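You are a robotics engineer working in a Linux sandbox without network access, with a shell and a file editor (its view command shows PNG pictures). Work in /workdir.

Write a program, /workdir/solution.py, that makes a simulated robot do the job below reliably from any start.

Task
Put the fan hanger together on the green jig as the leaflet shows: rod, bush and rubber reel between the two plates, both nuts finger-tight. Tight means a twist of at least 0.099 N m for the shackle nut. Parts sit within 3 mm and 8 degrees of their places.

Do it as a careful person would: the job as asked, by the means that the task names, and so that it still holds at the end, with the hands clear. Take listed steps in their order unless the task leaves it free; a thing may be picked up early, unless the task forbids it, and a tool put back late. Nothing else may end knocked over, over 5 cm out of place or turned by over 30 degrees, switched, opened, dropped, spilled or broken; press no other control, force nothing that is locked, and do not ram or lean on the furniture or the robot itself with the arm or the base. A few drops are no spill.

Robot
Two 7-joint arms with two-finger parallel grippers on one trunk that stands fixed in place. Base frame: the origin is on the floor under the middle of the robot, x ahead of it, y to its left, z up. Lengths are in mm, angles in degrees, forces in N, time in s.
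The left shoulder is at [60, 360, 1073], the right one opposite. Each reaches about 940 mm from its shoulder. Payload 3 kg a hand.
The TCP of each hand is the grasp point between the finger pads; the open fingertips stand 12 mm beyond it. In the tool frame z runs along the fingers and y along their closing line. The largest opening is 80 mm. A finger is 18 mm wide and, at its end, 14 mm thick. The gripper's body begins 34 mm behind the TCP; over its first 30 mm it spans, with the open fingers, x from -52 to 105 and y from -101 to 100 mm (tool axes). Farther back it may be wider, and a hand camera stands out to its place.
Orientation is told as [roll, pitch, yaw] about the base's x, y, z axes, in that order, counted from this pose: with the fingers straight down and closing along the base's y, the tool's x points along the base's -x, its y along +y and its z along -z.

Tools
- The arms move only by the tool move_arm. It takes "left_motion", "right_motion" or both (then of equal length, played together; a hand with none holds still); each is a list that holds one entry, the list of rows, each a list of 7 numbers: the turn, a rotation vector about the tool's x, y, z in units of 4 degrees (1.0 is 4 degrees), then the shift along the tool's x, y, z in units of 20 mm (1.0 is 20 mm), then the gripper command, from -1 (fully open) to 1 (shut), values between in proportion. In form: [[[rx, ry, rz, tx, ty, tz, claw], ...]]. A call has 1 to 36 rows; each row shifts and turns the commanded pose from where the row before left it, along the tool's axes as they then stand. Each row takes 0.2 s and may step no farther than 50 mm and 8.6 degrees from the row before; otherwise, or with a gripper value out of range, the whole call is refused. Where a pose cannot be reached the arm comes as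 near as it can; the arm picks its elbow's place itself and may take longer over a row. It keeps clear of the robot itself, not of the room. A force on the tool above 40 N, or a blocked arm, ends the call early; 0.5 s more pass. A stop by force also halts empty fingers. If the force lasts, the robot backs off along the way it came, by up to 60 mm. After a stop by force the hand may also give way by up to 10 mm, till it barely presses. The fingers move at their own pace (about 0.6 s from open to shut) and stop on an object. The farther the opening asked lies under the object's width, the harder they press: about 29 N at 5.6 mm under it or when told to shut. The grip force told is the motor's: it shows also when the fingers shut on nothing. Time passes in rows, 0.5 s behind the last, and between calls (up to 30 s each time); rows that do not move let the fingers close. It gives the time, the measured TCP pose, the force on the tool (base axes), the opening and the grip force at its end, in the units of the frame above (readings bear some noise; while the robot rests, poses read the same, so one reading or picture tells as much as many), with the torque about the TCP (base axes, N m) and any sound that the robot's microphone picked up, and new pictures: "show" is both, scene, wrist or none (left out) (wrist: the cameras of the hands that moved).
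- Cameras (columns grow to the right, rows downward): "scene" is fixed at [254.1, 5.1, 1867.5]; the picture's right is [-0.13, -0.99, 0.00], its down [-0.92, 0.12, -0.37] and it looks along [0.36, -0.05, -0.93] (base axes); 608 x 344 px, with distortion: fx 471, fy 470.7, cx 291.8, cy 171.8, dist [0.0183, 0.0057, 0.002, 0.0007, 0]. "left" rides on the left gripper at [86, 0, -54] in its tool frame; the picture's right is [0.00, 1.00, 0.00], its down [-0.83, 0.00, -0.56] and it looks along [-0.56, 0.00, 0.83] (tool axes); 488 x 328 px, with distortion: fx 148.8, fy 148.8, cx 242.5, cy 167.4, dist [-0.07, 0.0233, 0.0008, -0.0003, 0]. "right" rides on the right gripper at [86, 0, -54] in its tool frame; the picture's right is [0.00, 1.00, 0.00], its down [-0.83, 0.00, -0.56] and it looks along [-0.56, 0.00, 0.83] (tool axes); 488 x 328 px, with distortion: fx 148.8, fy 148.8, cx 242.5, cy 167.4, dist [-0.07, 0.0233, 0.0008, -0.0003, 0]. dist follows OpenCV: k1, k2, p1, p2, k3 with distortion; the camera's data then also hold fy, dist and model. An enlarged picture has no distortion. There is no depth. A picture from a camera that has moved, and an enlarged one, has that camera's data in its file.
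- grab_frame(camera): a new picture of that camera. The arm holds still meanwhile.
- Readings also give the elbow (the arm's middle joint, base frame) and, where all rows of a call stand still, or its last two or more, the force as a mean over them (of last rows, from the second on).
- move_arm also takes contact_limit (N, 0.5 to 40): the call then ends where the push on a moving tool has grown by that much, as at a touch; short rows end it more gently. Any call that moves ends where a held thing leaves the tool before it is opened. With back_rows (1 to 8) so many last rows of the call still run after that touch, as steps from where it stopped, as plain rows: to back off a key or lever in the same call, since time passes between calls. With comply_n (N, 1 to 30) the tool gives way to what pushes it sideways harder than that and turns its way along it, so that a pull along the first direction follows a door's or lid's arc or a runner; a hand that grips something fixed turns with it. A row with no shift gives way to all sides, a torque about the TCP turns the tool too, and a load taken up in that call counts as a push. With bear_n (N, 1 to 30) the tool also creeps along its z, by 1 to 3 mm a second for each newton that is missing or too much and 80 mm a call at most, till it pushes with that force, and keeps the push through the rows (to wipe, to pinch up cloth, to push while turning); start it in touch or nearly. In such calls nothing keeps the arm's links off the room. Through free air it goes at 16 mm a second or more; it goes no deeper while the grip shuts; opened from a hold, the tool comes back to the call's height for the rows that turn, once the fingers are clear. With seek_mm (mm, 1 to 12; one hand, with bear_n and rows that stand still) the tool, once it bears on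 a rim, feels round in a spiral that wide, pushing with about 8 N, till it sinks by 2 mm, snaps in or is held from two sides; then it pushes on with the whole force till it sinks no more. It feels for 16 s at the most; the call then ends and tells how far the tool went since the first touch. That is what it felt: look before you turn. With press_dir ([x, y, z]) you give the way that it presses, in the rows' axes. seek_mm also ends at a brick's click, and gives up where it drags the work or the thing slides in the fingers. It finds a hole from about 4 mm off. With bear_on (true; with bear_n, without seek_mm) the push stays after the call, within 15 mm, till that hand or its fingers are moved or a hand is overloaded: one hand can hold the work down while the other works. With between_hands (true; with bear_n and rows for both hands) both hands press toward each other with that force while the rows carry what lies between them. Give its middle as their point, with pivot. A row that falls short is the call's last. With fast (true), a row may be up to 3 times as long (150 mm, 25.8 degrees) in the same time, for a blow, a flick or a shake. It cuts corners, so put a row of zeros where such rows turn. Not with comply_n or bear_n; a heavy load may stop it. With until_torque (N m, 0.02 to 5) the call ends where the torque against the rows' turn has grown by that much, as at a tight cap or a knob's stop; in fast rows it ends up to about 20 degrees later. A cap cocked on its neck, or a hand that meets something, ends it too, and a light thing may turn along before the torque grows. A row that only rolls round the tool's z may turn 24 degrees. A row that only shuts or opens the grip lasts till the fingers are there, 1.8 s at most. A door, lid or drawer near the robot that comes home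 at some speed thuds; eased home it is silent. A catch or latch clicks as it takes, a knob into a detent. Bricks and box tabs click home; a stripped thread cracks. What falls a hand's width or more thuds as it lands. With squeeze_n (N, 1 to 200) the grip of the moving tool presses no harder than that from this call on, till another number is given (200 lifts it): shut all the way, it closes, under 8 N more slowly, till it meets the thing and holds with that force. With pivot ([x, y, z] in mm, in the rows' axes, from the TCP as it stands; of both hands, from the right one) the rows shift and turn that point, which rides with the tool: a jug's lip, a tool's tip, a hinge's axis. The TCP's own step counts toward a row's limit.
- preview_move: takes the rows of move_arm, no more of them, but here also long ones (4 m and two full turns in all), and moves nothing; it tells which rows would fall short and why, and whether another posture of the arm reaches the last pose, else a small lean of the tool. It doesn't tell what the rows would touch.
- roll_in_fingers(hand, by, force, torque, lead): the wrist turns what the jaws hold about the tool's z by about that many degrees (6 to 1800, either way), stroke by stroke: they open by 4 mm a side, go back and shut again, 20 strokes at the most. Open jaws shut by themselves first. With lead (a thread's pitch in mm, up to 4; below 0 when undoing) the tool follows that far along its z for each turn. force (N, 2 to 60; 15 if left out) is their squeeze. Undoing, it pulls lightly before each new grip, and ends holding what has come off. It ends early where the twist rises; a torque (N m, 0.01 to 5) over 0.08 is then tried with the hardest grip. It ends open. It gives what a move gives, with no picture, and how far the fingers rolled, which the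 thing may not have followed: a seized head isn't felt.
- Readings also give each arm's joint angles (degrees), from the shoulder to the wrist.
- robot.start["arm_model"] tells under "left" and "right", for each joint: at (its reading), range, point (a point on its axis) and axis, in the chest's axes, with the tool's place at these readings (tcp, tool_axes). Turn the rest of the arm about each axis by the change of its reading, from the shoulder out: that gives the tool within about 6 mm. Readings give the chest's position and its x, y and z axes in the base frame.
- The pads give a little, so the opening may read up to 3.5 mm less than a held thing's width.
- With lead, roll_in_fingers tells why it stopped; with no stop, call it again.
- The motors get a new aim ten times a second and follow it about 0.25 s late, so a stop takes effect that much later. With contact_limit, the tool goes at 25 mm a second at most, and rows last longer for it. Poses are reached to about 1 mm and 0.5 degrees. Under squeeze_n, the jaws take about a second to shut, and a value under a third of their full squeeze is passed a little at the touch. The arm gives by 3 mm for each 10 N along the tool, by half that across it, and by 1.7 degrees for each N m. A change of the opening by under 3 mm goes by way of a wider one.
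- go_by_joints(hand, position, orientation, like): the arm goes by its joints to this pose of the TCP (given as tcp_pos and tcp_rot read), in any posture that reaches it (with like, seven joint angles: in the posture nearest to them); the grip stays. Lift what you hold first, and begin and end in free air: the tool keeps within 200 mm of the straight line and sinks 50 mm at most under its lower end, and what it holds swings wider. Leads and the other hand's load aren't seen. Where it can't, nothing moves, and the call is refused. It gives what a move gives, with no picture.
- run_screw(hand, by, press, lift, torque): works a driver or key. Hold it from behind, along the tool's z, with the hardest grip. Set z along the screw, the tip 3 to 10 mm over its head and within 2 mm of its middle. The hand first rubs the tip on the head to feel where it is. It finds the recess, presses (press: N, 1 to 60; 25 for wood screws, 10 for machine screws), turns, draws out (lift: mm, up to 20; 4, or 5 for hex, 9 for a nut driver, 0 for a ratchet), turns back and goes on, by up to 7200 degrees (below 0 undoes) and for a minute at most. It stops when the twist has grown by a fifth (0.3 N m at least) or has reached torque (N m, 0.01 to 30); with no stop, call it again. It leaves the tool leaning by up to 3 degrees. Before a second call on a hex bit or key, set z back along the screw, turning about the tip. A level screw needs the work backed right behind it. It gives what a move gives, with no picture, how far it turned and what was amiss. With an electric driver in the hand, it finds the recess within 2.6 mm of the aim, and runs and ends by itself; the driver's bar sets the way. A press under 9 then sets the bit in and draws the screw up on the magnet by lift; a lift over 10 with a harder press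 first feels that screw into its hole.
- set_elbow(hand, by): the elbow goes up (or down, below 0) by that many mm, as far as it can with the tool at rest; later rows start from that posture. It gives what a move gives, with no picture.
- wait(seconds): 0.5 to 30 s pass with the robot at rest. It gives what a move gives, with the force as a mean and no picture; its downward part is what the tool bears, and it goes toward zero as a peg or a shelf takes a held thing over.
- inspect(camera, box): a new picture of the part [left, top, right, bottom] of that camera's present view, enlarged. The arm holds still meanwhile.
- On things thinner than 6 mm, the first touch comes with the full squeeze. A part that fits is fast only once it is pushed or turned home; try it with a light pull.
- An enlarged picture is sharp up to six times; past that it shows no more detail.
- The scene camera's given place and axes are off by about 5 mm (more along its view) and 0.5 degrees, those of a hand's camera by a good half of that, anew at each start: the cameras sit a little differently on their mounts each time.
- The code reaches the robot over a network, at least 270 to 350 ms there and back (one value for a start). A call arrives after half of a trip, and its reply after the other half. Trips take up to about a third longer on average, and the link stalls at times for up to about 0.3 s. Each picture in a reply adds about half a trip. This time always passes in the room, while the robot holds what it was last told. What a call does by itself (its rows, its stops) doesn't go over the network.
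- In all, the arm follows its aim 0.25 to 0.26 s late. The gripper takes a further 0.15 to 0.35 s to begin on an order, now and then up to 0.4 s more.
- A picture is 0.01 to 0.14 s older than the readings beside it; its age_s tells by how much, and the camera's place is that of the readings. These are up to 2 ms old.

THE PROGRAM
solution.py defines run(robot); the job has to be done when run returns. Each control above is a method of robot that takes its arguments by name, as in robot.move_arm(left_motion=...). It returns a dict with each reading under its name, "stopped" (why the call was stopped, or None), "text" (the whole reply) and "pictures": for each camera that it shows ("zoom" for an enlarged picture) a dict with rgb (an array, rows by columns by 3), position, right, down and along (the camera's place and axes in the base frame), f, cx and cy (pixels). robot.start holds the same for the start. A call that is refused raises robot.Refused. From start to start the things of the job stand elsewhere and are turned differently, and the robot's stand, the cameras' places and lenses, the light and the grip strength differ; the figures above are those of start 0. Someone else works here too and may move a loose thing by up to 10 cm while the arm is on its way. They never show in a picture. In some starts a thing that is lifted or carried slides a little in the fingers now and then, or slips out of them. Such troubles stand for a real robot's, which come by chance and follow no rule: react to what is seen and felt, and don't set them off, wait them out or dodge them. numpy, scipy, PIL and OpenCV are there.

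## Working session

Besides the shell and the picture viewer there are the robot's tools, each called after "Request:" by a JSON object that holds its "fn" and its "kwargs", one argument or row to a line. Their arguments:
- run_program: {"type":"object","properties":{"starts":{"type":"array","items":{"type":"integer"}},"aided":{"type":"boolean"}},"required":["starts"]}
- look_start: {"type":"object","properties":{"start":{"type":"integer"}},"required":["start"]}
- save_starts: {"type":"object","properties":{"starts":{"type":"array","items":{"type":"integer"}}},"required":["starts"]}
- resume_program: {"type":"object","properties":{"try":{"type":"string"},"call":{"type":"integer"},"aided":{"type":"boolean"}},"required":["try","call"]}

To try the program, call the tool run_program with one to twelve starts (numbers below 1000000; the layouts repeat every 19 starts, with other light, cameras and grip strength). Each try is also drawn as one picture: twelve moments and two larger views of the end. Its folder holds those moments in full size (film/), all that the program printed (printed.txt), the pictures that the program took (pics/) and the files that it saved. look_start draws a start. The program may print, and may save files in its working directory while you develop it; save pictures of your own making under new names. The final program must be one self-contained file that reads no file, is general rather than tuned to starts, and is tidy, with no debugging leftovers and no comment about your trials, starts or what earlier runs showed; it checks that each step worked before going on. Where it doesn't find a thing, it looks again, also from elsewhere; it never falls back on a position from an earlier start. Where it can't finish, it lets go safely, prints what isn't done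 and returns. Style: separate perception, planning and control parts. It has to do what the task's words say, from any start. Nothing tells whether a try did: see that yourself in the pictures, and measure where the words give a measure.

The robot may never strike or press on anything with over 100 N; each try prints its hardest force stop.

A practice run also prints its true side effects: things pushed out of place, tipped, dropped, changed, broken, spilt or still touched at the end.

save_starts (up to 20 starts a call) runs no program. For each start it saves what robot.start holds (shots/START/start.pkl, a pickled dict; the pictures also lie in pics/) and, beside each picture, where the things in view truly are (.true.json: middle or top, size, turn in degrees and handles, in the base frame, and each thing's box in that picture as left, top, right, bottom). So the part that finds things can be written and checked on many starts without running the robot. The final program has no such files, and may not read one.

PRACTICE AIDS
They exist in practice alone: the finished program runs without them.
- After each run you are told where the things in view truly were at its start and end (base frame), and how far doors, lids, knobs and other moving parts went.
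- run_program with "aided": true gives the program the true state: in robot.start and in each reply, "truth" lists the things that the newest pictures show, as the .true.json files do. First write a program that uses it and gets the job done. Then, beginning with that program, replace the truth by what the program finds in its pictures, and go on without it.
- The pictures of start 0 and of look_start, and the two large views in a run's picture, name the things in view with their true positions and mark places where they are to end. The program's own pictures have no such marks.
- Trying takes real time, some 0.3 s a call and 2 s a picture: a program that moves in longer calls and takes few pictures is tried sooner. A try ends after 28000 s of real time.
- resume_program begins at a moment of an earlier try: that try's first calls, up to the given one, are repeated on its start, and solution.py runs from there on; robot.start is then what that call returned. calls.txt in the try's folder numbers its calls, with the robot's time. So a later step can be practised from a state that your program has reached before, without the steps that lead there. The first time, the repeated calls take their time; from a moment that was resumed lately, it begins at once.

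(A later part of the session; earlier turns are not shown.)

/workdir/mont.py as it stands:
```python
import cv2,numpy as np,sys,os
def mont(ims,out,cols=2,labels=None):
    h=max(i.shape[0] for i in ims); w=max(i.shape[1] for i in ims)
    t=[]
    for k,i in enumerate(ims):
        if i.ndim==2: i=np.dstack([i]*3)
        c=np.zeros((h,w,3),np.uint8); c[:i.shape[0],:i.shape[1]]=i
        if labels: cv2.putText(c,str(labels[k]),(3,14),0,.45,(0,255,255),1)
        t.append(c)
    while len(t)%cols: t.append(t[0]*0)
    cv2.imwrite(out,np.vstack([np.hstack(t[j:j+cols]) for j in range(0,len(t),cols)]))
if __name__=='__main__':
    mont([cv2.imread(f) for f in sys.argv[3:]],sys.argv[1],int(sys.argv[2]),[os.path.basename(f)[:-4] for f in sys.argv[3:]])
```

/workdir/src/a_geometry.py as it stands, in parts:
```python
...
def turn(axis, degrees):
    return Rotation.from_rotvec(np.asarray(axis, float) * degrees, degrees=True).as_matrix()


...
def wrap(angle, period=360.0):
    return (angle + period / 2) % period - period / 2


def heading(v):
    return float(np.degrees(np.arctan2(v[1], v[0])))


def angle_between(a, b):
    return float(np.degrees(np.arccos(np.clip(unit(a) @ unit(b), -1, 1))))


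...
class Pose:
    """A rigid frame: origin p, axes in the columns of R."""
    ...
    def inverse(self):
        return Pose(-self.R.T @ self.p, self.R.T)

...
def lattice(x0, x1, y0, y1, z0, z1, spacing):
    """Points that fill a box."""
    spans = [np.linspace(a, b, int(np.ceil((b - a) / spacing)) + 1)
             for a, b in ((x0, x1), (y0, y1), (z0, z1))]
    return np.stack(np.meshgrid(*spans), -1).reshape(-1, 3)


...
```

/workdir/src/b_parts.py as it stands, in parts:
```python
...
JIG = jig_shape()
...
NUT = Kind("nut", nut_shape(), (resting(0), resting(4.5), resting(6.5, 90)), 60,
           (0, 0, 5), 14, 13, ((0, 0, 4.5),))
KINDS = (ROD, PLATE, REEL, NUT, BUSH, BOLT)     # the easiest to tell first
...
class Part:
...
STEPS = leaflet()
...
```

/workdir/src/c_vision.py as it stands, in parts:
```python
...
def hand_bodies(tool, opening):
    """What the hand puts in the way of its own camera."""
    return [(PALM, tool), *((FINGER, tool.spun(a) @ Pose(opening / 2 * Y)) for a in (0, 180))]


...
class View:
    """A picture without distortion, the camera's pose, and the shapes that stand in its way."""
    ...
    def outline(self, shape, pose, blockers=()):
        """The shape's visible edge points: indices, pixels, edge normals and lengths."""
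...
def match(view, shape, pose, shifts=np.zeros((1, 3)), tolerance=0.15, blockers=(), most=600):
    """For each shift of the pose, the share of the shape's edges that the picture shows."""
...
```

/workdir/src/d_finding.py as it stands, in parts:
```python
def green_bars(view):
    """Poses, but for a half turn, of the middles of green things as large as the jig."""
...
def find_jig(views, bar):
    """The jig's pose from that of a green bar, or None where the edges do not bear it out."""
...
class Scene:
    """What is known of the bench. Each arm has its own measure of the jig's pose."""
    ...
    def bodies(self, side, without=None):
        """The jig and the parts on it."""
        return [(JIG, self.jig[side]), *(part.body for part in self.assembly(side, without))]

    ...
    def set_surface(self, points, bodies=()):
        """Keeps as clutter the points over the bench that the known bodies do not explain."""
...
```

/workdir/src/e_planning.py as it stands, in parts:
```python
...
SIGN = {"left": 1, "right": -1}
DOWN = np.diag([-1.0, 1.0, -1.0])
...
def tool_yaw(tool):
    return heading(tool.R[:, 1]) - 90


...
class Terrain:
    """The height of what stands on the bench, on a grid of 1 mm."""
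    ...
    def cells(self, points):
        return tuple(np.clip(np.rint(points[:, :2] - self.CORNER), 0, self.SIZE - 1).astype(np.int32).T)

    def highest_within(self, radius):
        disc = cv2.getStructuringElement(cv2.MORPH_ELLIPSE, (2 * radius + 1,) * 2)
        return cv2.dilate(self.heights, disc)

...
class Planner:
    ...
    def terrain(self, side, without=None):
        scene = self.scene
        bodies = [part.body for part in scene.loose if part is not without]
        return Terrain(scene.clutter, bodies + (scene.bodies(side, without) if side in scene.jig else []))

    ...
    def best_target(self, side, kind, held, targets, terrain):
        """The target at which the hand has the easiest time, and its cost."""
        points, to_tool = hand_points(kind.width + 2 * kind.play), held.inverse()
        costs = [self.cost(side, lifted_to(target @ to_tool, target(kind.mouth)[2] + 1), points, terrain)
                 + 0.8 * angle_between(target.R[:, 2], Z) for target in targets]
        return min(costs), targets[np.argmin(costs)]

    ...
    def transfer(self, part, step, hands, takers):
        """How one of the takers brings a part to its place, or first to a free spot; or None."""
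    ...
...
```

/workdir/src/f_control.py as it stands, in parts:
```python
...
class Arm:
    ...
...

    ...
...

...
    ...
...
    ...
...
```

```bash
            trouble = sum(terrain.crowding(pose(points)) + 50 * max(-2 - spare_reach(side, pose), 0)
                          for pose in across)
            routes.append((trouble + 0.5 * len(poses), poses))
            if trouble == 0:
                break
        return min(routes, key=lambda entry: entry[0])[1]

    def strokes(self, step, active):
        """The side, the lean and the range of the tool's yaw, highest first, for turning a nut."""
        options, points = [], hand_points(NUT.width + 2 * NUT.play)
        for side in SIGN:
            terrain = self.terrain(side, without=step)
            foot = self.scene.jig[side]([*step.place[:2], NUT_SEAT])
            yaws = tool_yaw(upright_tool(side, foot, 0)) + np.arange(150, -151, -5)
            for lean in (0, 5, -5, 10, -10, 15, 20, 30):
                tools = [nut_grip(foot, yaw, lean) for yaw in yaws]
                runs, count = ndimage.label([spare_reach(side, tool) > 0
                                             and terrain.crowding(tool(points)) < 25 for tool in tools])
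                for run in (yaws[runs == k + 1] for k in range(count)):
                    options.append((np.ptp(run) - 6 * abs(lean) + 30 * (side == active),
                                    side, lean, run[0], run[-1]))
        return max((option for option in options if option[3] - option[4] >= 90), default=[0])[1:]


def nut_grip(foot, yaw, lean):
    """The tool on a nut that sits on its bolt, with the fingertips a little over the nut's foot."""
    tool = Pose(foot + NUT.holds[0], tool_axes(yaw, lean)) @ Pose(-2 * PAD * Z)
    return lifted_to(tool, foot[2] + 2.0)
E
cat > src/f_control.py <<'E'


# ======================================================================================
# Control: the arms, and the job step by step
# ======================================================================================

class Setback(Exception):
    """Something went wrong that another try may mend."""


class Arm:
    def __init__(self, robot, side):
        self.robot, self.side, self.readings = robot, side, robot.start
        self.asked_opening = 80.0
        self.correction = Pose()
        self.calibrated = False
        self.kind = self.held = None      # what it holds, and its pose in the tool's frame

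    def read(self, name):
        return np.asarray(self.readings[f"{self.side}_{name}"], float)

    @property
    def tool(self):
        axes = Rotation.from_euler("xyz", self.read("tcp_rot"), degrees=True).as_matrix()
        return Pose(self.read("tcp_pos"), axes @ DOWN)

    @property
    def load(self):
        return Part(self.kind, self.tool @ self.held)

    @property
    def points(self):
        points = hand_points(float(self.read("opening")))
        return np.vstack([points, load_points(self.kind, self.held)]) if self.kind else points

    def play(self, steps, **limits):
        """Plays steps given in the tool's frame. Tells whether one of the limits ended them."""
        claw = 1 - self.asked_opening / 40
        rows = [np.round([*turn_vector(step.R) / 4, *step.p / 20, claw], 6).tolist() for step in steps]
        self.readings = self.robot.move_arm(**{f"{self.side}_motion": [rows]}, **limits)
        stopped = self.readings["stopped"]
        if self.kind and self.read("opening") < self.kind.width - 4.5:
            name, self.kind = self.kind.name, None
            raise Setback(f"the {name} is not in the fingers")
        if stopped and "asked" not in stopped:
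            raise Setback(stopped)
        return bool(stopped)

    def follow(self, poses, **limits):
        for first in range(0, len(poses), 36):
            chunk = [self.tool, *poses[first:first + 36]]
            if first:
                self.expect(poses[first - 1])
            if self.play([a.inverse() @ b for a, b in itertools.pairwise(chunk)], **limits):
                return True
        return False

    def expect(self, pose):
        if np.linalg.norm(self.tool.p - pose.p) > 9 or angle_between(self.tool.R[:, 1], pose.R[:, 1]) > 4:
            raise Setback(f"the {self.side} arm fell short")

    def move(self, pose, step=20.0):
        self.follow([*between(self.side, self.tool, pose, step), pose])
        self.expect(pose)

    def feel(self, pose, step, limit=4.0):
        """Moves slowly and tells whether it touched something."""
        return self.follow(between(self.side, self.tool, pose, step), contact_limit=limit)

    def grip(self, opening):
        self.asked_opening = opening
        self.play([Pose()])

    def let_go(self):
        opening, self.kind = self.kind.width + 2 * self.kind.play, None
        self.grip(opening)

    def view(self, picture):
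        return View(picture, self.correction, hand_bodies(self.tool, float(self.read("opening"))))

    def glance(self):
        return self.view(self.robot.grab_frame(camera=self.side)["pictures"][self.side])

    def enlarge(self, frame):
        return self.view(self.robot.inspect(camera=self.side, box=frame)["pictures"]["zoom"])

    def look(self, point, extent):
        """An enlarged view of what lies within extent of a point."""
        picture = self.robot.start["pictures"][self.side]
        local = (self.tool @ CAMERA_MOUNT @ self.correction).inverse()(point)
        middle = cv2.projectPoints(local[None], np.zeros(3), np.zeros(3), *lens(picture))[0].ravel()
        size = np.array(np.shape(picture["rgb"])[1::-1])
        half = size / 2 * np.clip(2 * extent * picture["f"] / max(local[2], 30) / size[1], 1 / 6, 0.9)
        middle = np.clip(middle, half, size - half)
        return self.enlarge(np.rint([*(middle - half), *(middle + half)]).astype(int).tolist())


class Fitter:
    """Does the job, checking each move by sight or touch."""

    TRIES = 9
    SEATED_TWIST, TIGHT_TWIST = 0.09, 0.17      # N m
    PROBES = ((0, 0), (0, 0), (1, 0), (-1, 0), (0, 1), (0, -1), (2, 0), (-2, 0),
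              (1, 1), (-1, -1), (1, -1), (-1, 1))

    def __init__(self, robot):
        self.robot = robot
        self.arms = {side: Arm(robot, side) for side in SIGN}
        self.arm = self.arms["right"]
        self.scene = Scene()
        self.planner = Planner(self.scene)
        self.bar = None
        self.surveys = 0
        self.tight = set()

    # ---- getting about

    def travel(self, pose):
        arm = self.arm
        arm.follow([*self.planner.route(arm.side, arm.tool, pose, arm.points), pose])
        arm.expect(pose)

    def park(self):
        self.travel(Pose([390, 480 * SIGN[self.arm.side], 1100], DOWN))

    def use(self, side):
        if side != self.arm.side:
            self.park()
            self.arm = self.arms[side]
        return self.arm

    def rise(self):
        self.arm.move(lifted_to(self.arm.tool, CLEAR, self.arm.points), 10)

    # ---- finding things

    def find_bar(self):
        """Finds the jig by its colour, in the first pictures or from other places."""
        views = [View(picture) for picture in self.robot.start["pictures"].values()]
        for x, y in itertools.product((480, 600), (-200, 0, 200)):
            bars = [bar for view in views for bar in green_bars(view)]
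            if bars:
                return min(bars, key=lambda bar: sum(flat_distance(bar.p, other.p) for other in bars))
            arm = self.use("left" if y > 0 else "right")
            self.travel(Pose([x, y, 1100], DOWN))
            views = [arm.glance()]
        raise Setback("the jig is not to be seen")

    def calibrate(self, jig):
        """Measures the jig and the hand camera's place on the hand."""
        arm = self.arm
        along = next((x for x in (-26, 30, 90) if flat_distance(jig(x * X), shoulder(arm.side)) < 795), 150)
        views = []
        for roll in SIGN[arm.side] * np.array([115, 0, -115]):
            self.travel(upright_tool(arm.side, jig([along, 0, 95]), roll))
            views.append(arm.look(jig([along, 0, 8]), 70 if along < 0 else 95))
        for shift in ((0, 0, 0), *ring(7, 0, 6)):
            correction, measured = calibrate(views, jig.shifted(shift), [8, 8, 2])
            if min(match(view, JIG, measured)[0] for view in views) > 0.7:
                arm.correction, arm.calibrated, self.scene.jig[arm.side] = correction, True, measured
                return
        raise Setback("the jig does not show clearly from close by")

    def survey(self):
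        """Looks over the whole bench from above, each time from other places."""
        scene, close, points = self.scene, [], []
        self.bar = self.bar or self.find_bar()
        ahead, aside = ((-50, 0), (-85, 25), (-25, -25))[self.surveys % 3]
        self.surveys += 1
        for side in sorted(SIGN, key=lambda side: side != self.arm.side):
            arm, wide, enlarged = self.use(side), [], []
            arm.asked_opening = 80.0
            for k in range(5):
                offset = [ahead - 50 * (k % 2), SIGN[side] * (310 - 70 * k) + aside, 260]
                self.travel(Pose(upright_tool(side, self.bar.p + offset, 0).p, DOWN))
                wide.append(arm.glance())
                enlarged.append(arm.enlarge([122, 38, 363, 200]))
            if not arm.calibrated:
                jig = next(iter(scene.jig.values()), None) or find_jig(enlarged, self.bar)
                if jig is None:
                    self.bar = None
                    raise Setback("the green thing is not the jig")
                scene.set_surface(surface_points(wide))
                self.calibrate(jig)
                for view in wide + enlarged:
                    view.correct(arm.correction)
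            close += enlarged
            points.append(surface_points(wide))
        scene.loose = []
        scene.add_parts(Overlay(close, self.bar.p - 40 * X, (230, 520)), side)
        scene.set_surface(np.vstack(points), scene.bodies(side) + [part.body for part in scene.loose])

    def look_around(self, point):
        """Looks for the parts that have gone from their places, near a point."""
        arm, views = self.use(min(SIGN, key=lambda side: flat_distance(point, shoulder(side))
                                  - 80 * (side == self.arm.side))), []
        self.rise()
        arm.asked_opening = 80.0
        point = np.array([min(point[0], self.bar.p[0] - 40), point[1], BENCH + 200])
        for offset in ((-40, -35, 0), (10, 0, 0), (-40, 35, 0)):
            self.travel(Pose(upright_tool(arm.side, point + offset, 0).p, DOWN))
            views.append(arm.enlarge([102, 22, 383, 211]))
        self.scene.add_parts(Overlay(views, point, (190, 190)), arm.side)

    def plan(self, step):
        """The best transfer of any part that would do for a step."""
        if not any(part.kind is step.kind for part in self.scene.loose):
            self.survey()
        hands = {side: arm.tool for side, arm in self.arms.items()}
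        for part in self.scene.loose:
            transfer = part.kind is step.kind and self.planner.transfer(part, step, hands, SIGN)
            if transfer:
                return transfer
        self.scene.loose = [part for part in self.scene.loose if part.kind is not step.kind]
        raise Setback(f"no {step.kind.name} is to be seen within reach")

    # ---- taking a part

    def sight(self, part, views):
        """Takes one more view of a loose part and measures it anew."""
        views.append(self.arm.look(part.pose(part.kind.focus), part.kind.extent + 5))
        pose = locate(views, part)
        if pose is None:
            self.scene.mistaken.append(part)
            raise Setback(f"the {part.kind.name} is not where it was seen")
        part.pose = pose

    def take(self, transfer, step):
        """Grips and lifts a part. Gives the transfer as planned anew after a close look."""
        arm, part, views = self.use(transfer.side), transfer.part, []
        kind = part.kind
        arm.asked_opening = kind.width + 2 * kind.play
        self.travel(lifted_to(transfer.tool.shifted(55 * Z), CLEAR, arm.points))
        part.pose = transfer.tool @ transfer.held
        self.sight(part, views)
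        hands = {side: other.tool for side, other in self.arms.items()}
        transfer = self.planner.transfer(part, step, hands, [arm.side])
        if transfer is None:
            raise Setback(f"the {kind.name} is out of reach")
        part.pose = transfer.tool @ transfer.held
        self.planner.shunned.append((arm.side, transfer.tool))
        self.travel(lifted_to(transfer.tool.shifted(30 * Z), CLEAR, arm.points))
        if arm.feel(transfer.tool.shifted(16 * Z), 5, 5.0):
            raise Setback(f"the hand met something over the {kind.name}")
        self.sight(part, views)
        tool = part.pose @ transfer.held.inverse()
        arm.move(tool.shifted(12 * Z))
        if arm.feel(tool, 2.5, 5.0) and arm.tool.p[2] > tool.p[2] + 4.5:
            raise Setback(f"the fingers met something beside the {kind.name}")
        arm.kind, arm.held = kind, arm.tool.inverse() @ part.pose
        arm.held.p[1] -= arm.held(kind.holds[0])[1]
        self.scene.loose.remove(part)
        arm.grip(0.0)
        self.planner.shunned.pop()
        self.rise()
        self.check_hold()
        return transfer

    def check_hold(self):
        arm = self.arm
        view = arm.look(arm.load.pose(arm.kind.focus), arm.kind.extent)
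        held = locate_held(view, arm.kind, arm.tool, arm.held)
        if held is None:
            raise Setback(f"the {arm.kind.name} does not sit in the fingers as it should")
        arm.held = held

    # ---- putting it down

    def hover(self, targets):
        """Carries the part over the easiest of the targets, and gives that."""
        arm = self.arm
        cost, target = self.planner.best_target(arm.side, arm.kind, arm.held, targets,
                                                self.planner.terrain(arm.side))
        if cost == np.inf:
            raise Setback(f"the {arm.kind.name} cannot be put down as it is held")
        self.travel(lifted_to(target @ arm.held.inverse(), CLEAR + 3, arm.points))
        return target

    def set_down(self, targets):
        arm = self.arm
        target = self.hover(targets)
        tool = target @ arm.held.inverse()
        if not arm.feel(tool.shifted(10 * Z), 4):
            arm.feel(tool.shifted(-3 * Z), 1.2, 3.0)
        upright = turn(unit(np.cross(target.R[:, 2], Z)), angle_between(target.R[:, 2], Z)) @ target.R
        self.scene.loose.insert(0, Part(arm.kind, Pose(target.p, upright if target.R[2, 2] > 0.9 else target.R)))
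        arm.let_go()
        self.rise()

    def align(self, target, tolerance):
        """Brings the part in the hand to a pose, as exactly as asked."""
        arm = self.arm
        for _ in range(5):
            arm.move(target @ arm.held.inverse())
            if flat_distance(arm.load.pose(arm.kind.mouth), target(arm.kind.mouth)) < tolerance:
                break

    def sight_seat(self, step, seat):
        """The seat as it follows from a look at the jig and at the parts that guide this one."""
        arm, scene = self.arm, self.scene
        in_jig = scene.jig[arm.side].inverse() @ seat
        view = arm.look(scene.jig[arm.side]([in_jig(arm.kind.mouth)[0], 0, step.entry / 2 + 6]), 38)
        scene.refit_jig(arm.side, view, [arm.load.body])
        for guide in step.guides:
            pose = scene.see_fitted(arm.side, view, guide, scene.fitted[guide],
                                    [0.4, 0.4, 0, 0, 0, 0], [arm.load.body]) or scene.fitted[guide]
            in_jig = in_jig.shifted((pose.p - guide.place) * [1, 1, 0] / len(step.guides))
        return scene.jig[arm.side] @ in_jig

    def insert(self, step, seats):
        """Feels the part in the hand onto its guide and down to its seat, and lets go."""
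        arm, kind = self.arm, step.kind
        seat = self.hover(seats)
        self.check_hold()
        seat = self.sight_seat(step, seat)
        depth = BENCH + step.entry - seat(kind.mouth)[2]
        stride = 1.5 if step.guides and step.guides[0].kind is BOLT else 0.5

        def height():
            return (arm.load.pose(kind.mouth) - seat(kind.mouth))[2]

        def push(target, pace):
            return arm.feel(target @ arm.held.inverse(), pace)

        self.align(seat.shifted(height() * Z), 1.0)
        push(seat.shifted((depth + 5) * Z), 4)
        for probe in self.PROBES:
            target = seat.shifted(turn(Z, tool_yaw(arm.tool)) @ [*probe, 0] * stride)
            self.check_hold()
            self.align(target.shifted((depth + 2) * Z), 0.1 + stride / 5)
            push(target.shifted(-3 * Z), 1.5)
            fingertips = arm.tool(FINGERTIPS)[:, 2].min() - seat(kind.mouth)[2]
            if min(height(), fingertips) < 2.0:
                arm.let_go()
                self.rise()
                return seat
            arm.move(arm.tool.shifted((depth + 3 - height()) * Z), 5)
        raise Setback(f"the {step.name} does not go into its place")

    def confirm(self, step, pose, slack=2.0):
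        """Checks by sight that a step's part sits at a pose in the jig's frame."""
        arm, kind = self.arm, step.kind
        view = arm.look((self.scene.jig[arm.side] @ pose)(kind.focus), kind.extent + 3)
        spin = {ROUND: 0, 60: 10}.get(kind.period, 1)
        seen = self.scene.see_fitted(arm.side, view, step, pose, [0.5, 0.5, 1.5, 0.5, 0.5, spin])
        if seen is None or np.linalg.norm(seen(kind.mouth) - pose(kind.mouth)) > slack:
            raise Setback(f"the {step.name} is not seen in its place")
        self.scene.fitted[step] = seen

    def fit_part(self, step):
        for _ in range(3):
            transfer = self.plan(step)
            part = transfer.part
            try:
                transfer = self.take(transfer, step)
                if transfer.direct:
                    seat = self.insert(step, transfer.targets)
                    return self.confirm(step, self.scene.jig[self.arm.side].inverse() @ seat)
                self.set_down(transfer.targets)
            except Setback:
                self.recover(part)
                raise
        raise Setback(f"there is no way to bring the {step.kind.name} to its place")

    def recover(self, part):
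        """Puts a part back that is still in the hand, or else looks where it has gone."""
        if self.arm.kind:
            self.rise()
            self.set_down([part.pose])
        else:
            if part in self.scene.loose:
                self.scene.loose.remove(part)
            self.look_around(self.arm.tool.p)

    # ---- the nuts

    def screw(self, grip, foot, degrees, pace, twist):
        """Turns a gripped nut along its thread. Tells whether the twist rose to the limit."""
        count = int(np.ceil(abs(degrees) / pace))
        angle = degrees / count
        along = Pose(foot - max(angle, 0) / 360 * THREAD_LEAD * Z, turn(Z, -angle)) @ Pose(-foot)
        limits = {"until_torque": twist} if twist else {}
        return any(self.arm.play([grip.inverse() @ along @ grip] * min(count - done, 36), **limits)
                   for done in range(0, count, 36))

    def tighten(self, step):
        """Runs a nut down stroke by stroke till it sits on the plate and bears the full twist."""
        choice = self.planner.strokes(step, self.arm.side)
        if not choice:
            raise Setback(f"no hand has room to turn the {step.name}")
        side, lean, highest, lowest = choice
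        arm, scene = self.use(side), self.scene
        pace, opening, seated = 7.5 if lean else 22.0, NUT.width + 2 * NUT.play, False

        def next_grip():
            nut = scene.jig[side] @ scene.fitted[step]
            yaw = highest - (highest - heading(nut.R[:, 0])) % 60
            return nut_grip(nut.p, yaw, lean), nut.p, yaw

        arm.asked_opening = opening
        self.travel(lifted_to(next_grip()[0], CLEAR))
        scene.refit_jig(side, arm.look(scene.jig[side]([step.place[0], 0, 20]), 45))
        for _ in range(60):
            self.confirm(step, scene.fitted[step], slack=2.5)
            grip, foot, yaw = next_grip()
            arm.move(grip, 8)
            arm.grip(0.0)
            if abs(arm.read("opening") - NUT.width) > 2.5:
                raise Setback(f"the fingers missed the {step.name}")
            room = yaw - lowest
            if seated:
                stopped = self.screw(grip, foot, min(room, 90), 2.5, self.TIGHT_TWIST)
            else:
                stopped = self.screw(grip, foot, room, pace, self.SEATED_TWIST)
            turned = (yaw - tool_yaw(arm.tool) + 20) % 360 - 20
            arm.grip(opening)
            sunk = turned / 360 * THREAD_LEAD
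            scene.fitted[step] = scene.fitted[step].spun(-turned).shifted(-sunk * Z)
            if seated and stopped:
                break
            seated = stopped
            if turned > 30:
                self.screw(grip, foot, -60 * round(turned / 60 - 0.49) - turned % 60, pace, None)
        else:
            raise Setback(f"the {step.name} does not get tight")
        self.confirm(step, scene.fitted[step], slack=2.5)
        self.rise()
        if scene.fitted[step].p[2] > NUT_SEAT + 1.5:
            raise Setback(f"the {step.name} binds before it reaches the plate")
        self.tight.add(step)

    # ---- the whole job

    def persist(self, action, *arguments):
        for tries_left in reversed(range(self.TRIES)):
            try:
                return action(*arguments)
            except (Setback, self.robot.Refused) as setback:
                if not tries_left:
                    raise
                print(f"Trying again: {setback}")

    def assemble(self):
        self.use("left")
        self.persist(self.survey)
        for step in STEPS:
            self.persist(self.fit_part, step)
            if step.kind is NUT:
                self.persist(self.tighten, step)

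    def withdraw(self):
        """Leaves the work with empty hands."""
        arm = self.arm
        if arm.kind:
            spot = self.planner.free_spot(arm.load, arm.tool.p) - arm.kind.shape.low[2] * Z
            self.set_down([Pose(spot).spun(a) for a in range(0, 360, 20)])
        elif arm.asked_opening == 0:
            arm.grip(float(arm.read("opening")) + 10)
        self.rise()
        self.park()


def run(robot):
    fitter = Fitter(robot)
    for stage in (fitter.assemble, fitter.withdraw):
        try:
            stage()
        except (Setback, robot.Refused) as setback:
            print(f"Giving up: {setback}")
    undone = [f"{step.name} not fitted" for step in STEPS if step not in fitter.scene.fitted]
    undone += [f"{step.name} not tight" for step in STEPS if step.kind is NUT and step not in fitter.tight]
    print("Not done: " + ", ".join(undone) if undone else "The hanger is together and both nuts are tight.")
E
cat > dbg.py <<'E'


# ---------------- development wrapper (not part of the final program)
import pickle,time,traceback,functools
np.set_printoptions(precision=2,suppress=True,linewidth=200)
def S(p): return f"{p.p}{Rotation.from_matrix(p.R).as_euler('xyz',degrees=True).round(1)}".replace('  ',' ')
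def ST(p): return f"{p.p.round(1)} yaw {tool_yaw(p):.0f} lean {np.degrees(np.arcsin(p.R[2,0])):.0f}"
class DBG: log=None; pics=[]; calls=0; t=0; truth=None; depth=0; fitter=None; notes=[]; t0=time.time()
def L(*a):
    if DBG.log is None: DBG.log=open('log.txt','w')
    print(f'[{DBG.calls} {DBG.t:.0f}s p{len(DBG.pics)-1}]',*a,file=DBG.log,flush=True)
def TR(name,near=None):
    t=DBG.truth; t=(t['things'] if isinstance(t,dict) else t) or []
    t=[x for x in t if x['name'].endswith(name)]
    if near is not None and t: t=[min(t,key=lambda x:np.linalg.norm(x['centre']-near))]; return f"truth-est {(t[0]['centre']-near).round(1)} yaw {t[0]['yaw']} tilt {t[0]['tilt']}"
    return [(x['centre'],x['yaw'],x['tilt']) for x in t] or ''
class Spy:
    def __init__(s,r): s._r=r; s.start=r.start; s.Refused=r.Refused
    def __getattr__(s,n):
        f=getattr(s._r,n)
        def g(**k):
            try: o=f(**k)
            except Exception as e: L('REFUSED',n,e); raise
            DBG.calls+=1; DBG.t=o.get('time_s',DBG.t)
            if n in('inspect','grab_frame'):
                a=DBG.fitter.arms[k['camera']]; z=dict(list(o['pictures'].values())[0]); DBG.truth=o.get('truth')
                z['rgb']=cv2.imencode('.jpg',np.asarray(z['rgb'],np.uint8),[cv2.IMWRITE_JPEG_QUALITY,98,cv2.IMWRITE_JPEG_SAMPLING_FACTOR,cv2.IMWRITE_JPEG_SAMPLING_FACTOR_444])[1]
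                DBG.pics.append(dict(z,tag=n,hand=a.side,tcp=(a.tool.p,a.tool.R),opening=float(a.read('opening')),corr=(a.correction.p,a.correction.R),truth=DBG.truth,marks=[]))
            if n=='move_arm':
                h='left' if 'left_motion' in k else 'right'
                if o['stopped'] or 'until_torque' in k or 'contact_limit' in k: L('    mv',len(k[h+'_motion'][0]),o[h+'_tcp_pos'],o[h+'_tcp_rot'],'F',o[h+'_force'],o[h+'_ft_torque'],'o',o[h+'_opening'],(o['stopped'] or '').split('; the comm')[0].replace('the force on the tool changed by as much as was asked','TOUCH'))
                ex=[l for l in o['text'].split('\n') if l and not l.startswith(('left','right','chest','time_s','stopped'))]
                if ex: L('    TEXT',ex); DBG.notes.append(f'{DBG.calls}:{ex[0][:60]}')
            return o
        return g
def mark(kind,*poses):
    for p in poses:
        if p is not None: DBG.pics[-1]['marks'].append((kind.name,p.p,p.R))
def hook(owner,name,before=None,after=None):
    f=owner[name] if isinstance(owner,dict) else getattr(owner,name)
    @functools.wraps(f)
    def g(*a,**k):
        if before: before(*a,**k)
        t=time.process_time(); r=f(*a,**k); DBG.dt=time.process_time()-t
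        if after: after(r,*a,**k)
        return r
    owner.__setitem__(name,g) if isinstance(owner,dict) else setattr(owner,name,g)
G=globals()
def _loc(r,views,part,*a):
    mark(part.kind,part.pose,r)
    L('  locate',part.kind.name,*( (S(r),'moved',r.p-part.pose.p,match(views[-1],part.kind.shape,r),TR(part.kind.name,Part(part.kind,r).middle)) if r else ('NONE',S(part.pose),TR(part.kind.name))))
hook(G,'locate',after=_loc)
def _held(r,view,kind,tool,held,*a):
    mark(kind,tool@held,r and tool@r)
    if not r: return L('  held NONE',TR(kind.name,Part(kind,tool@held).middle))
    A=turn(Z,tool_yaw(tool)).T@tool.R
    L('  held',kind.name,'d',A@(r(kind.mouth)-held(kind.mouth)),A@turn_vector(r.R@held.R.T),match(view,kind.shape,tool@r),TR(kind.name,Part(kind,tool@r).middle))
hook(G,'locate_held',after=_held)
hook(G,'calibrate',after=lambda r,views,*a:L('calibrate',S(r[0]),S(r[1]),[match(v,JIG,r[1])[0].round(2).item() for v in views]))
hook(Scene,'add_parts',after=lambda r,s,*a:L(f'parts {DBG.dt:.0f}s',*[f'\n      {p.kind.name} {S(p.pose)}' for p in s.loose]))
def _sf(r,s,side,view,step,pose,fr,blockers=()):
    J=s.jig[side]; mark(step.kind,J@pose,r and J@r)
    L('  fitted',step.name,*((S(r),'d',r.p-pose.p,match(view,step.kind.shape,J@r,blockers=[*blockers,*s.bodies(side,step)]),TR(step.kind.name,Part(step.kind,J@r).middle)) if r else ('NONE',TR(step.kind.name))))
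hook(Scene,'see_fitted',after=_sf)
hook(Scene,'refit_jig',after=lambda r,s,side,*a:L('  jig',S(s.jig[side])))
hook(Planner,'transfer',after=lambda r,s,part,*a:L(f' plan {DBG.dt:.1f}s',part.kind.name,*((r.side,'direct' if r.direct else f'relay {r.targets[0].p}',f'cost {r.cost:.0f}',ST(r.tool)) if r else ('NONE',))))
hook(Planner,'strokes',after=lambda r,*a:L(' strokes',r))
hook(Fitter,'hover',after=lambda r,s,*a:L(' hover',ST(s.arm.tool),'o',s.arm.read('opening')))
hook(Fitter,'align',after=lambda r,s,t,*a:L('  align',s.arm.load.pose(s.arm.kind.mouth)-t(s.arm.kind.mouth)))
hook(Arm,'let_go',before=lambda s:L('  let go, mouth',s.load.pose(s.kind.mouth)))
hook(Fitter,'fit_part',before=lambda s,step:L('STEP',step.name))
hook(Fitter,'tighten',before=lambda s,step,*a:L('TIGHTEN',step.name))
hook(Fitter,'survey',before=lambda s:L('SURVEY'))
hook(Fitter,'look_around',before=lambda s,p:L('LOOK AROUND',p))
hook(Fitter,'__init__',after=lambda r,s,*a:setattr(DBG,'fitter',s))
Setback.__init__=lambda s,m:(Exception.__init__(s,m),L('SETBACK',m))[0]
_run=run
def run(robot):
    try: _run(Spy(robot))
    except Exception: L(traceback.format_exc()); print('CRASH',traceback.format_exc()[-400:])
    L('END',time.time()-DBG.t0,time.process_time())
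    if DBG.notes: print(DBG.notes[:6])
    pickle.dump(DBG.pics,open('out.pkl','wb'))
E
cat > mk.sh <<'E'
cat src/*.py $1 > solution.py; python3 -c "exec(open('solution.py').read())"
E
sh mk.sh dbg.py; wc -l src/*; python3 -m pyflakes solution.py 2>&1 | head
```

```text
  166 src/a_geometry.py
  160 src/b_parts.py
  204 src/c_vision.py
  233 src/d_finding.py
  275 src/e_planning.py
  472 src/f_control.py
 1510 total
python3.13: No module named pyflakes
```

```bash
cd /workdir && cat > lib.py <<'E'
import pickle,glob,time,os,sys
for f in sorted(glob.glob('/workdir/src/*.py')): exec(compile(open(f).read(),f,'exec'))
from mont import mont
np.set_printoptions(precision=2,suppress=True,linewidth=170)
def S(p): return f"{p.p} {Rotation.from_matrix(p.R).as_euler('xyz',degrees=True)}"
def ST(p): return f"yaw {tool_yaw(p):.0f} lean {np.degrees(np.arcsin(p.R[2,0])):.0f}"
JJ=pickle.load(open('/workdir/jigs.pkl','rb')); KN={k.name:k for k in KINDS}
def mkview(z,corr=None):
    if z['rgb'].ndim<3: z['rgb']=cv2.imdecode(z['rgb'],1)
    P=Pose(*z['tcp']); v=View(z,corr or Pose(*z.get('corr',())),hand_bodies(P,z['opening'])); v.z=z; v.tool=P; return v
def draw(view,items,blockers=(),k=1,gamma=1):
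    im=cv2.resize((255*(view.rgb[...,::-1]/255)**gamma).astype(np.uint8),None,fx=k,fy=k,interpolation=cv2.INTER_CUBIC)
    for shape,pose,*c in items:
        for u in ((view.outline(shape,pose,blockers)[1]+.5)*k-.5).round().astype(int): im[u[1],u[0]]=c[0] if c else (255,255,0)
    return im
def things(z):
    t=z['truth']; return (t['things'] if isinstance(t,dict) else t) or []
def load(run): return pickle.load(open(glob.glob(f'/workdir/runs/{run}/out.pkl')[-1],'rb'))
E
cat > show.py <<'E'
from lib import *
o=load(sys.argv[1]); ims=[]; idx=[i for a in sys.argv[2:] if a!='raw' for i in (range(int(a.split(':')[0]),int(a.split(':')[1])+1) if ':' in a else [int(a)])]
for i in idx:
    v=mkview(o[i]); m=[] if 'raw' in sys.argv else o[i]['marks']
    ims.append(draw(v,[(KN[n].shape,Pose(p,R),(0,0,255) if j==0 else (255,255,0)) for j,(n,p,R) in enumerate(m)],gamma=.8))
mont(ims,'v/a.png',min(3,len(ims)),idx)
E
cat > t14.py <<'E'
from lib import *
for f in sorted(glob.glob('shots/*/start.pkl')):
    s=int(f.split('/')[1]); p=pickle.load(open(f,'rb'))
    print(s,[ (k[0],(b.p[:2]-JJ[s%19]+[0,58]).round().tolist(),round(wrap(heading(b.R[:,0])-90,180))) for k,z in p['pictures'].items() for b in green_bars(View(z))])
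for s in (0,3,4,5,7,10,12,15):
    o=load(f'013_start{s}'); p=pickle.load(open(f'shots/{s}/start.pkl','rb'))
    bar=[b for z in p['pictures'].values() for b in green_bars(View(z))][0]
    t=time.time(); j=find_jig([mkview(z) for z in o if z['tag']=='wide' and z['hand']=='left'],bar); out=f'{s} {time.time()-t:.1f} {j.p[:2]-JJ[s]} {heading(j.R[:,0]):.1f}'
    for h in SIGN:
        vs=[mkview(z) for z in o if z['hand']==h and z['tag']=='cal']; c,j=calibrate(vs,j,[8,8,2]); out+=f' {j.p[:2]-JJ[s]} {min(match(v,JIG,j)[0] for v in vs):.2f}'
    print(out)
E
python3 t14.py
```

```text
0 [('s', [0.0, -7.0], 0), ('r', [-5.0, -1.0], 0), ('l', [-6.0, -1.0], 1)]
1 [('s', [9.0, 7.0], 1), ('r', [-1.0, -1.0], 0), ('l', [-2.0, -4.0], 0)]
10 [('s', [-18.0, -6.0], 1), ('r', [-1.0, 2.0], 1), ('l', [-3.0, 1.0], 0)]
1000 [('s', [-7.0, -2.0], 1), ('r', [-0.0, -1.0], 1), ('l', [-3.0, 6.0], 0)]
11 [('r', [-6.0, -2.0], 0), ('l', [-9.0, 6.0], 1)]
12 [('s', [9.0, 7.0], 0), ('r', [-1.0, -1.0], 0), ('l', [-7.0, 9.0], 1)]
13 [('r', [0.0, 0.0], 1), ('l', [-4.0, 11.0], 1)]
14 [('s', [-2.0, 14.0], 0), ('r', [-1.0, 6.0], 0), ('l', [2.0, 4.0], 2)]
15 [('s', [-9.0, -2.0], 0), ('r', [2.0, -4.0], 0), ('l', [0.0, -3.0], 0)]
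16 [('s', [9.0, -5.0], 0), ('r', [-2.0, 1.0], 0), ('l', [-3.0, 5.0], 1)]
17 [('s', [-13.0, 18.0], 0), ('r', [-6.0, 2.0], 0), ('l', [2.0, 1.0], 0)]
18 [('r', [-1.0, -0.0], 0), ('l', [2.0, 7.0], 0)]
19 [('r', [0.0, -2.0], 0), ('l', [-6.0, 2.0], 0)]
2 [('s', [-4.0, -0.0], 0), ('r', [-5.0, 2.0], 0), ('l', [-5.0, 3.0], 1)]
20 [('s', [5.0, 15.0], 0), ('r', [-1.0, 3.0], 0), ('l', [-1.0, 8.0], 0)]
23 [('r', [3.0, 3.0], 2), ('l', [-5.0, 7.0], 2)]
24 [('s', [7.0, 0.0], 0), ('r', [-4.0, 1.0], 1), ('l', [-4.0, 1.0], 0)]
26 [('s', [2.0, 2.0], 0), ('r', [-6.0, -4.0], 0), ('l', [1.0, 3.0], 0)]
27 [('r', [3.0, 2.0], 0), ('l', [-3.0, 2.0], 0)]
29 [('s', [4.0, -6.0], 1), ('r', [-7.0, -1.0], 1), ('l', [-8.0, 4.0], 1)]
3 [('s', [1.0, 3.0], 1), ('r', [-0.0, 0.0], 0), ('l', [6.0, 2.0], 1)]
4 [('s', [4.0, 6.0], 1), ('r', [-2.0, 4.0], 1), ('l', [-7.0, 4.0], 0)]
45 [('s', [-18.0, 26.0], 1), ('r', [-7.0, -2.0], 0), ('l', [-6.0, 4.0], 0)]
46 [('s', [-22.0, -25.0], 0), ('r', [-1.0, 7.0], 1), ('l', [2.0, -1.0], 1)]
5 [('s', [-7.0, 4.0], 0), ('r', [-6.0, 0.0], 1), ('l', [-6.0, 5.0], 0)]
6 [('s', [7.0, -3.0], 0), ('r', [5.0, 2.0], 1), ('l', [1.0, 11.0], 0)]
7 [('s', [-9.0, -3.0], 1), ('r', [2.0, 6.0], 0), ('l', [-4.0, 6.0], 1)]
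8 [('s', [-1.0, 17.0], -1), ('r', [-0.0, -3.0], 2), ('l', [-6.0, 6.0], 2)]
9 [('s', [-4.0, 16.0], 0), ('r', [4.0, -3.0], 0), ('l', [3.0, -3.0], 0)]
0 1.1 [-4.89 -0.74] -89.6 [0.12 0.28] 0.95 [-0.59  0.15] 0.93
3 0.8 [ 3.72 -0.29] -90.0 [0.04 0.25] 0.93 [-0.05  0.46] 0.91
4 0.7 [-2.65 -3.4 ] -89.9 [ 0.84 -1.01] 0.89 [0.32 0.27] 0.94
5 0.8 [-0.97 -2.1 ] -90.0 [-0.38 -0.25] 0.90 [0.79 0.09] 0.89
7 0.8 [-0.02  0.04] -89.8 [ 0.07 -0.03] 0.95 [0.06 0.46] 0.94
10 0.7 [-4.25 -0.11] -90.2 [0.4  0.76] 0.92 [-0.23  0.94] 0.87
12 0.7 [-3.39  1.26] -90.1 [-0.52  0.13] 0.92 [ 0.14 -0.31] 0.92
15 0.7 [ 2.26 -4.7 ] -90.4 [-0.14 -0.22] 0.94 [0.29 0.25] 0.95
```

```bash
cd /workdir && cat > t15.py <<'E'
from lib import *
L=pickle.load(open('layouts.pkl','rb'))
def scene_of(s):
    sc=Scene(); J=np.r_[JJ[s],800.]; sc.jig={h:Pose(J,turn(Z,-90)) for h in SIGN}
    for x in L[s]:
        k=KN.get(x['name'].split()[-1])
        if k:
            R=turn(Z,x['yaw'])@turn(X,x['tilt']); c=(k.shape.low+k.shape.high)/2; P=Pose(x['centre']-R@c,R)
            if not x['tilt']: P.p[2]=k.rests[0].p[2]+(4.5 if x['centre'][2]==827 else 0)
            sc.loose.append(Part(k,P))
    G=lattice(-215,300,-560,560,1,1,6)
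    def disc(c,r,h): G[np.hypot(*(G[:,:2]-c).T)<r+8,2]=h
    disc((205,-213),86,105); disc((165,-68),14,55); disc((213,177),84,34); disc((208,360),78,75); disc((210,20),50,45)
    q=Pose([68,-562,0],turn(Z,-14)).inverse()(G); m=(abs(q[:,1])<218)&(abs(q[:,0])<100); G[m,2]=275*(1-abs(q[m,0])/100)
    G+=J; T=Terrain(G,sc.bodies('left')+[p.body for p in sc.loose]); G[:,2]=T.highest_within(8)[T.cells(G)]
    sc.set_surface(G,sc.bodies('left')+[p.body for p in sc.loose]); return sc
if __name__=='__main__':
  for s in map(int,sys.argv[1:]):
    sc=scene_of(s); pl=Planner(sc); t=time.time(); out=[]; cur='right'; J=sc.jig['left']
    for st in STEPS:
        for it in range(3):
            hands={h:Pose(J.p+80*Z if h==cur else [390,480*SIGN[h],1100],DOWN) for h in SIGN}
            part=next((p for p in sc.loose if p.kind is st.kind),None)
            if part is None: break
            tr=pl.transfer(part,st,hands,SIGN)
            if tr is None: out.append(st.kind.name+' NONE'); break
            sc.loose.remove(part); cur=tr.side
            c,g=pl.best_target(tr.side,st.kind,tr.held,tr.targets,pl.terrain(tr.side)); ln=lambda p:round(np.degrees(np.arcsin(p.R[2,0])))
            out.append(f"{st.kind.name}:{tr.side[0].upper()}{ln(tr.tool) or ''}({tr.cost:.0f})"+('' if tr.direct else f'>{(g.p-J.p)[:2].astype(int)}{ln(g@tr.held.inverse())}/{angle_between(g.R[:,2],Z):.0f}'))
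            if tr.direct: break
            sc.loose.insert(0,Part(st.kind,Pose(g.p)))
        sc.fitted[st]=Pose(st.place)
        if st.kind is NUT: k=pl.strokes(st,cur); out.append(f'[{k[0][0]} {k[1]} {k[2]-k[3]:.0f}]' if k else 'NOSTROKE')
    print(s,f'{time.time()-t:.0f}s',*out)
E
python3 t15.py $(seq 0 18)
```

```text
0 3s bolt:L(5) bolt:L(3) plate:L(21) bush:L(15) reel:L45(75) rod:L(3) plate:L(10) nut:L(9) [l 0 300] nut:L(9) [l 0 300]
1 4s bolt:R(3) bolt:R(2) plate:R(23) bush:R(14) reel:R30(28) rod:L(8) plate:L(11) nut:L(9) [l 0 300] nut:L(9) [l 0 300]
2 3s bolt:R(3) bolt:R(2) plate:L(23) bush:R(17) reel:R(12) rod:L(7) plate:L(11) nut:L(14) [l 0 300] nut:L(9) [l 0 300]
3 4s bolt:L(4) bolt:L(2) plate:L(22) bush:L30(72) reel:R(5) rod:L(7) plate:L(10) nut:L(9) [l 0 300] nut:L(9) [l 0 300]
4 4s bolt:L-20(23) bolt:R(9) plate:L-20(39) bush:R-10(32) reel:R-10(16) rod:R(8) plate:R-20(22) nut:R-10(16) [r -10 140] nut:R(11) [r 0 300]
5 4s bolt:R-20(19) bolt:R-10(12) plate:L(25) bush:L-10(27) reel:R-20(36) rod:R(12) plate:L(14) nut:L(11) [l 0 300] nut:L(11) [l 0 300]
6 6s bolt:L(4) bolt:L(3) plate:L(21) bush:L(15) reel:R38(39) rod:L(8) plate:L(10) nut:L(9) [l 0 300] nut:L(9) [l 0 300]
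7 7s bolt:R-20(66)>[-78  -6]62/12 bolt:R(2) bolt:L(4) plate:L(21) bush:R(17) reel:R45(63) rod:L(8) plate:L(10) nut:L(9) [l 0 300] nut:L(9) [l 0 300]
8 3s bolt:L(7) bolt:L30(24) plate:L(24) bush:L10(29) reel:R45(50) rod:R(13) plate:L(14) nut:L(10) [l 0 300] nut:L(11) [l 0 300]
9 4s bolt:R(2) bolt:R(2) plate:L(24) bush:R(16) reel:R(4) rod:L(8) plate:L(11) nut:L(9) [l 0 300] nut:L(9) [l 0 300]
10 5s bolt:R(4) bolt:R(1) plate:L(24) bush:R(19) reel:R-20(30) rod:R(9) plate:L(13) nut:L(9) [l 0 300] nut:L(9) [l 0 300]
11 5s bolt:L(6) bolt:L(3) plate:L(21) bush:L-20(32) reel:L-10(13) rod:L(8) plate:L(11) nut:L(9) [l 0 300] nut:L(13) [l 0 300]
12 3s bolt:R(3) bolt:R(3) plate:L(26) bush:R(16) reel:R(6) rod:R(8) plate:L(14) nut:L(9) [l 0 300] [l 0 300]
13 4s bolt:L(5) bolt:L(2) plate:L(22) bush:L(16) reel:L-20(24) rod:L(3) plate:L(11) nut:L(9) [l 0 300] nut:L(9) [l 0 300]
14 5s bolt:L(6) bolt:L(2) plate:L(22) bush:L-10(25) reel:R(38)>[-146 -146]0/0 reel:L(8) rod:L(8) plate:L(11) nut:L(9) [l 0 300] nut:L(9) [l 0 300]
15 5s bolt:R(2) bolt:R(4) plate:L(25) bush:R-10(27) reel:R45(72) rod:L(7) plate:L(10) nut:L(9) [l 0 300] nut:L(9) [l 0 300]
16 2s bolt:L(6) bolt:L(4) plate:L(21) bush:L-10(24) reel:R-10(18) rod:L(9) plate:L(11) nut:L(9) [l 0 300] [l 0 300]
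17 3s bolt:R(3) bolt:R(3) plate:L(24) bush:L(16) reel:R(9) rod:L(7) plate:L(11) nut:L(9) [l 0 300] nut:L(9) [l 0 300]
18 4s bolt:L(5) bolt:L(3) plate:L(22) bush:L(16) reel:L30(39) rod:L(3) plate:L(11) nut:L(12) [l 0 300] nut:L(9) [l 0 300]
```

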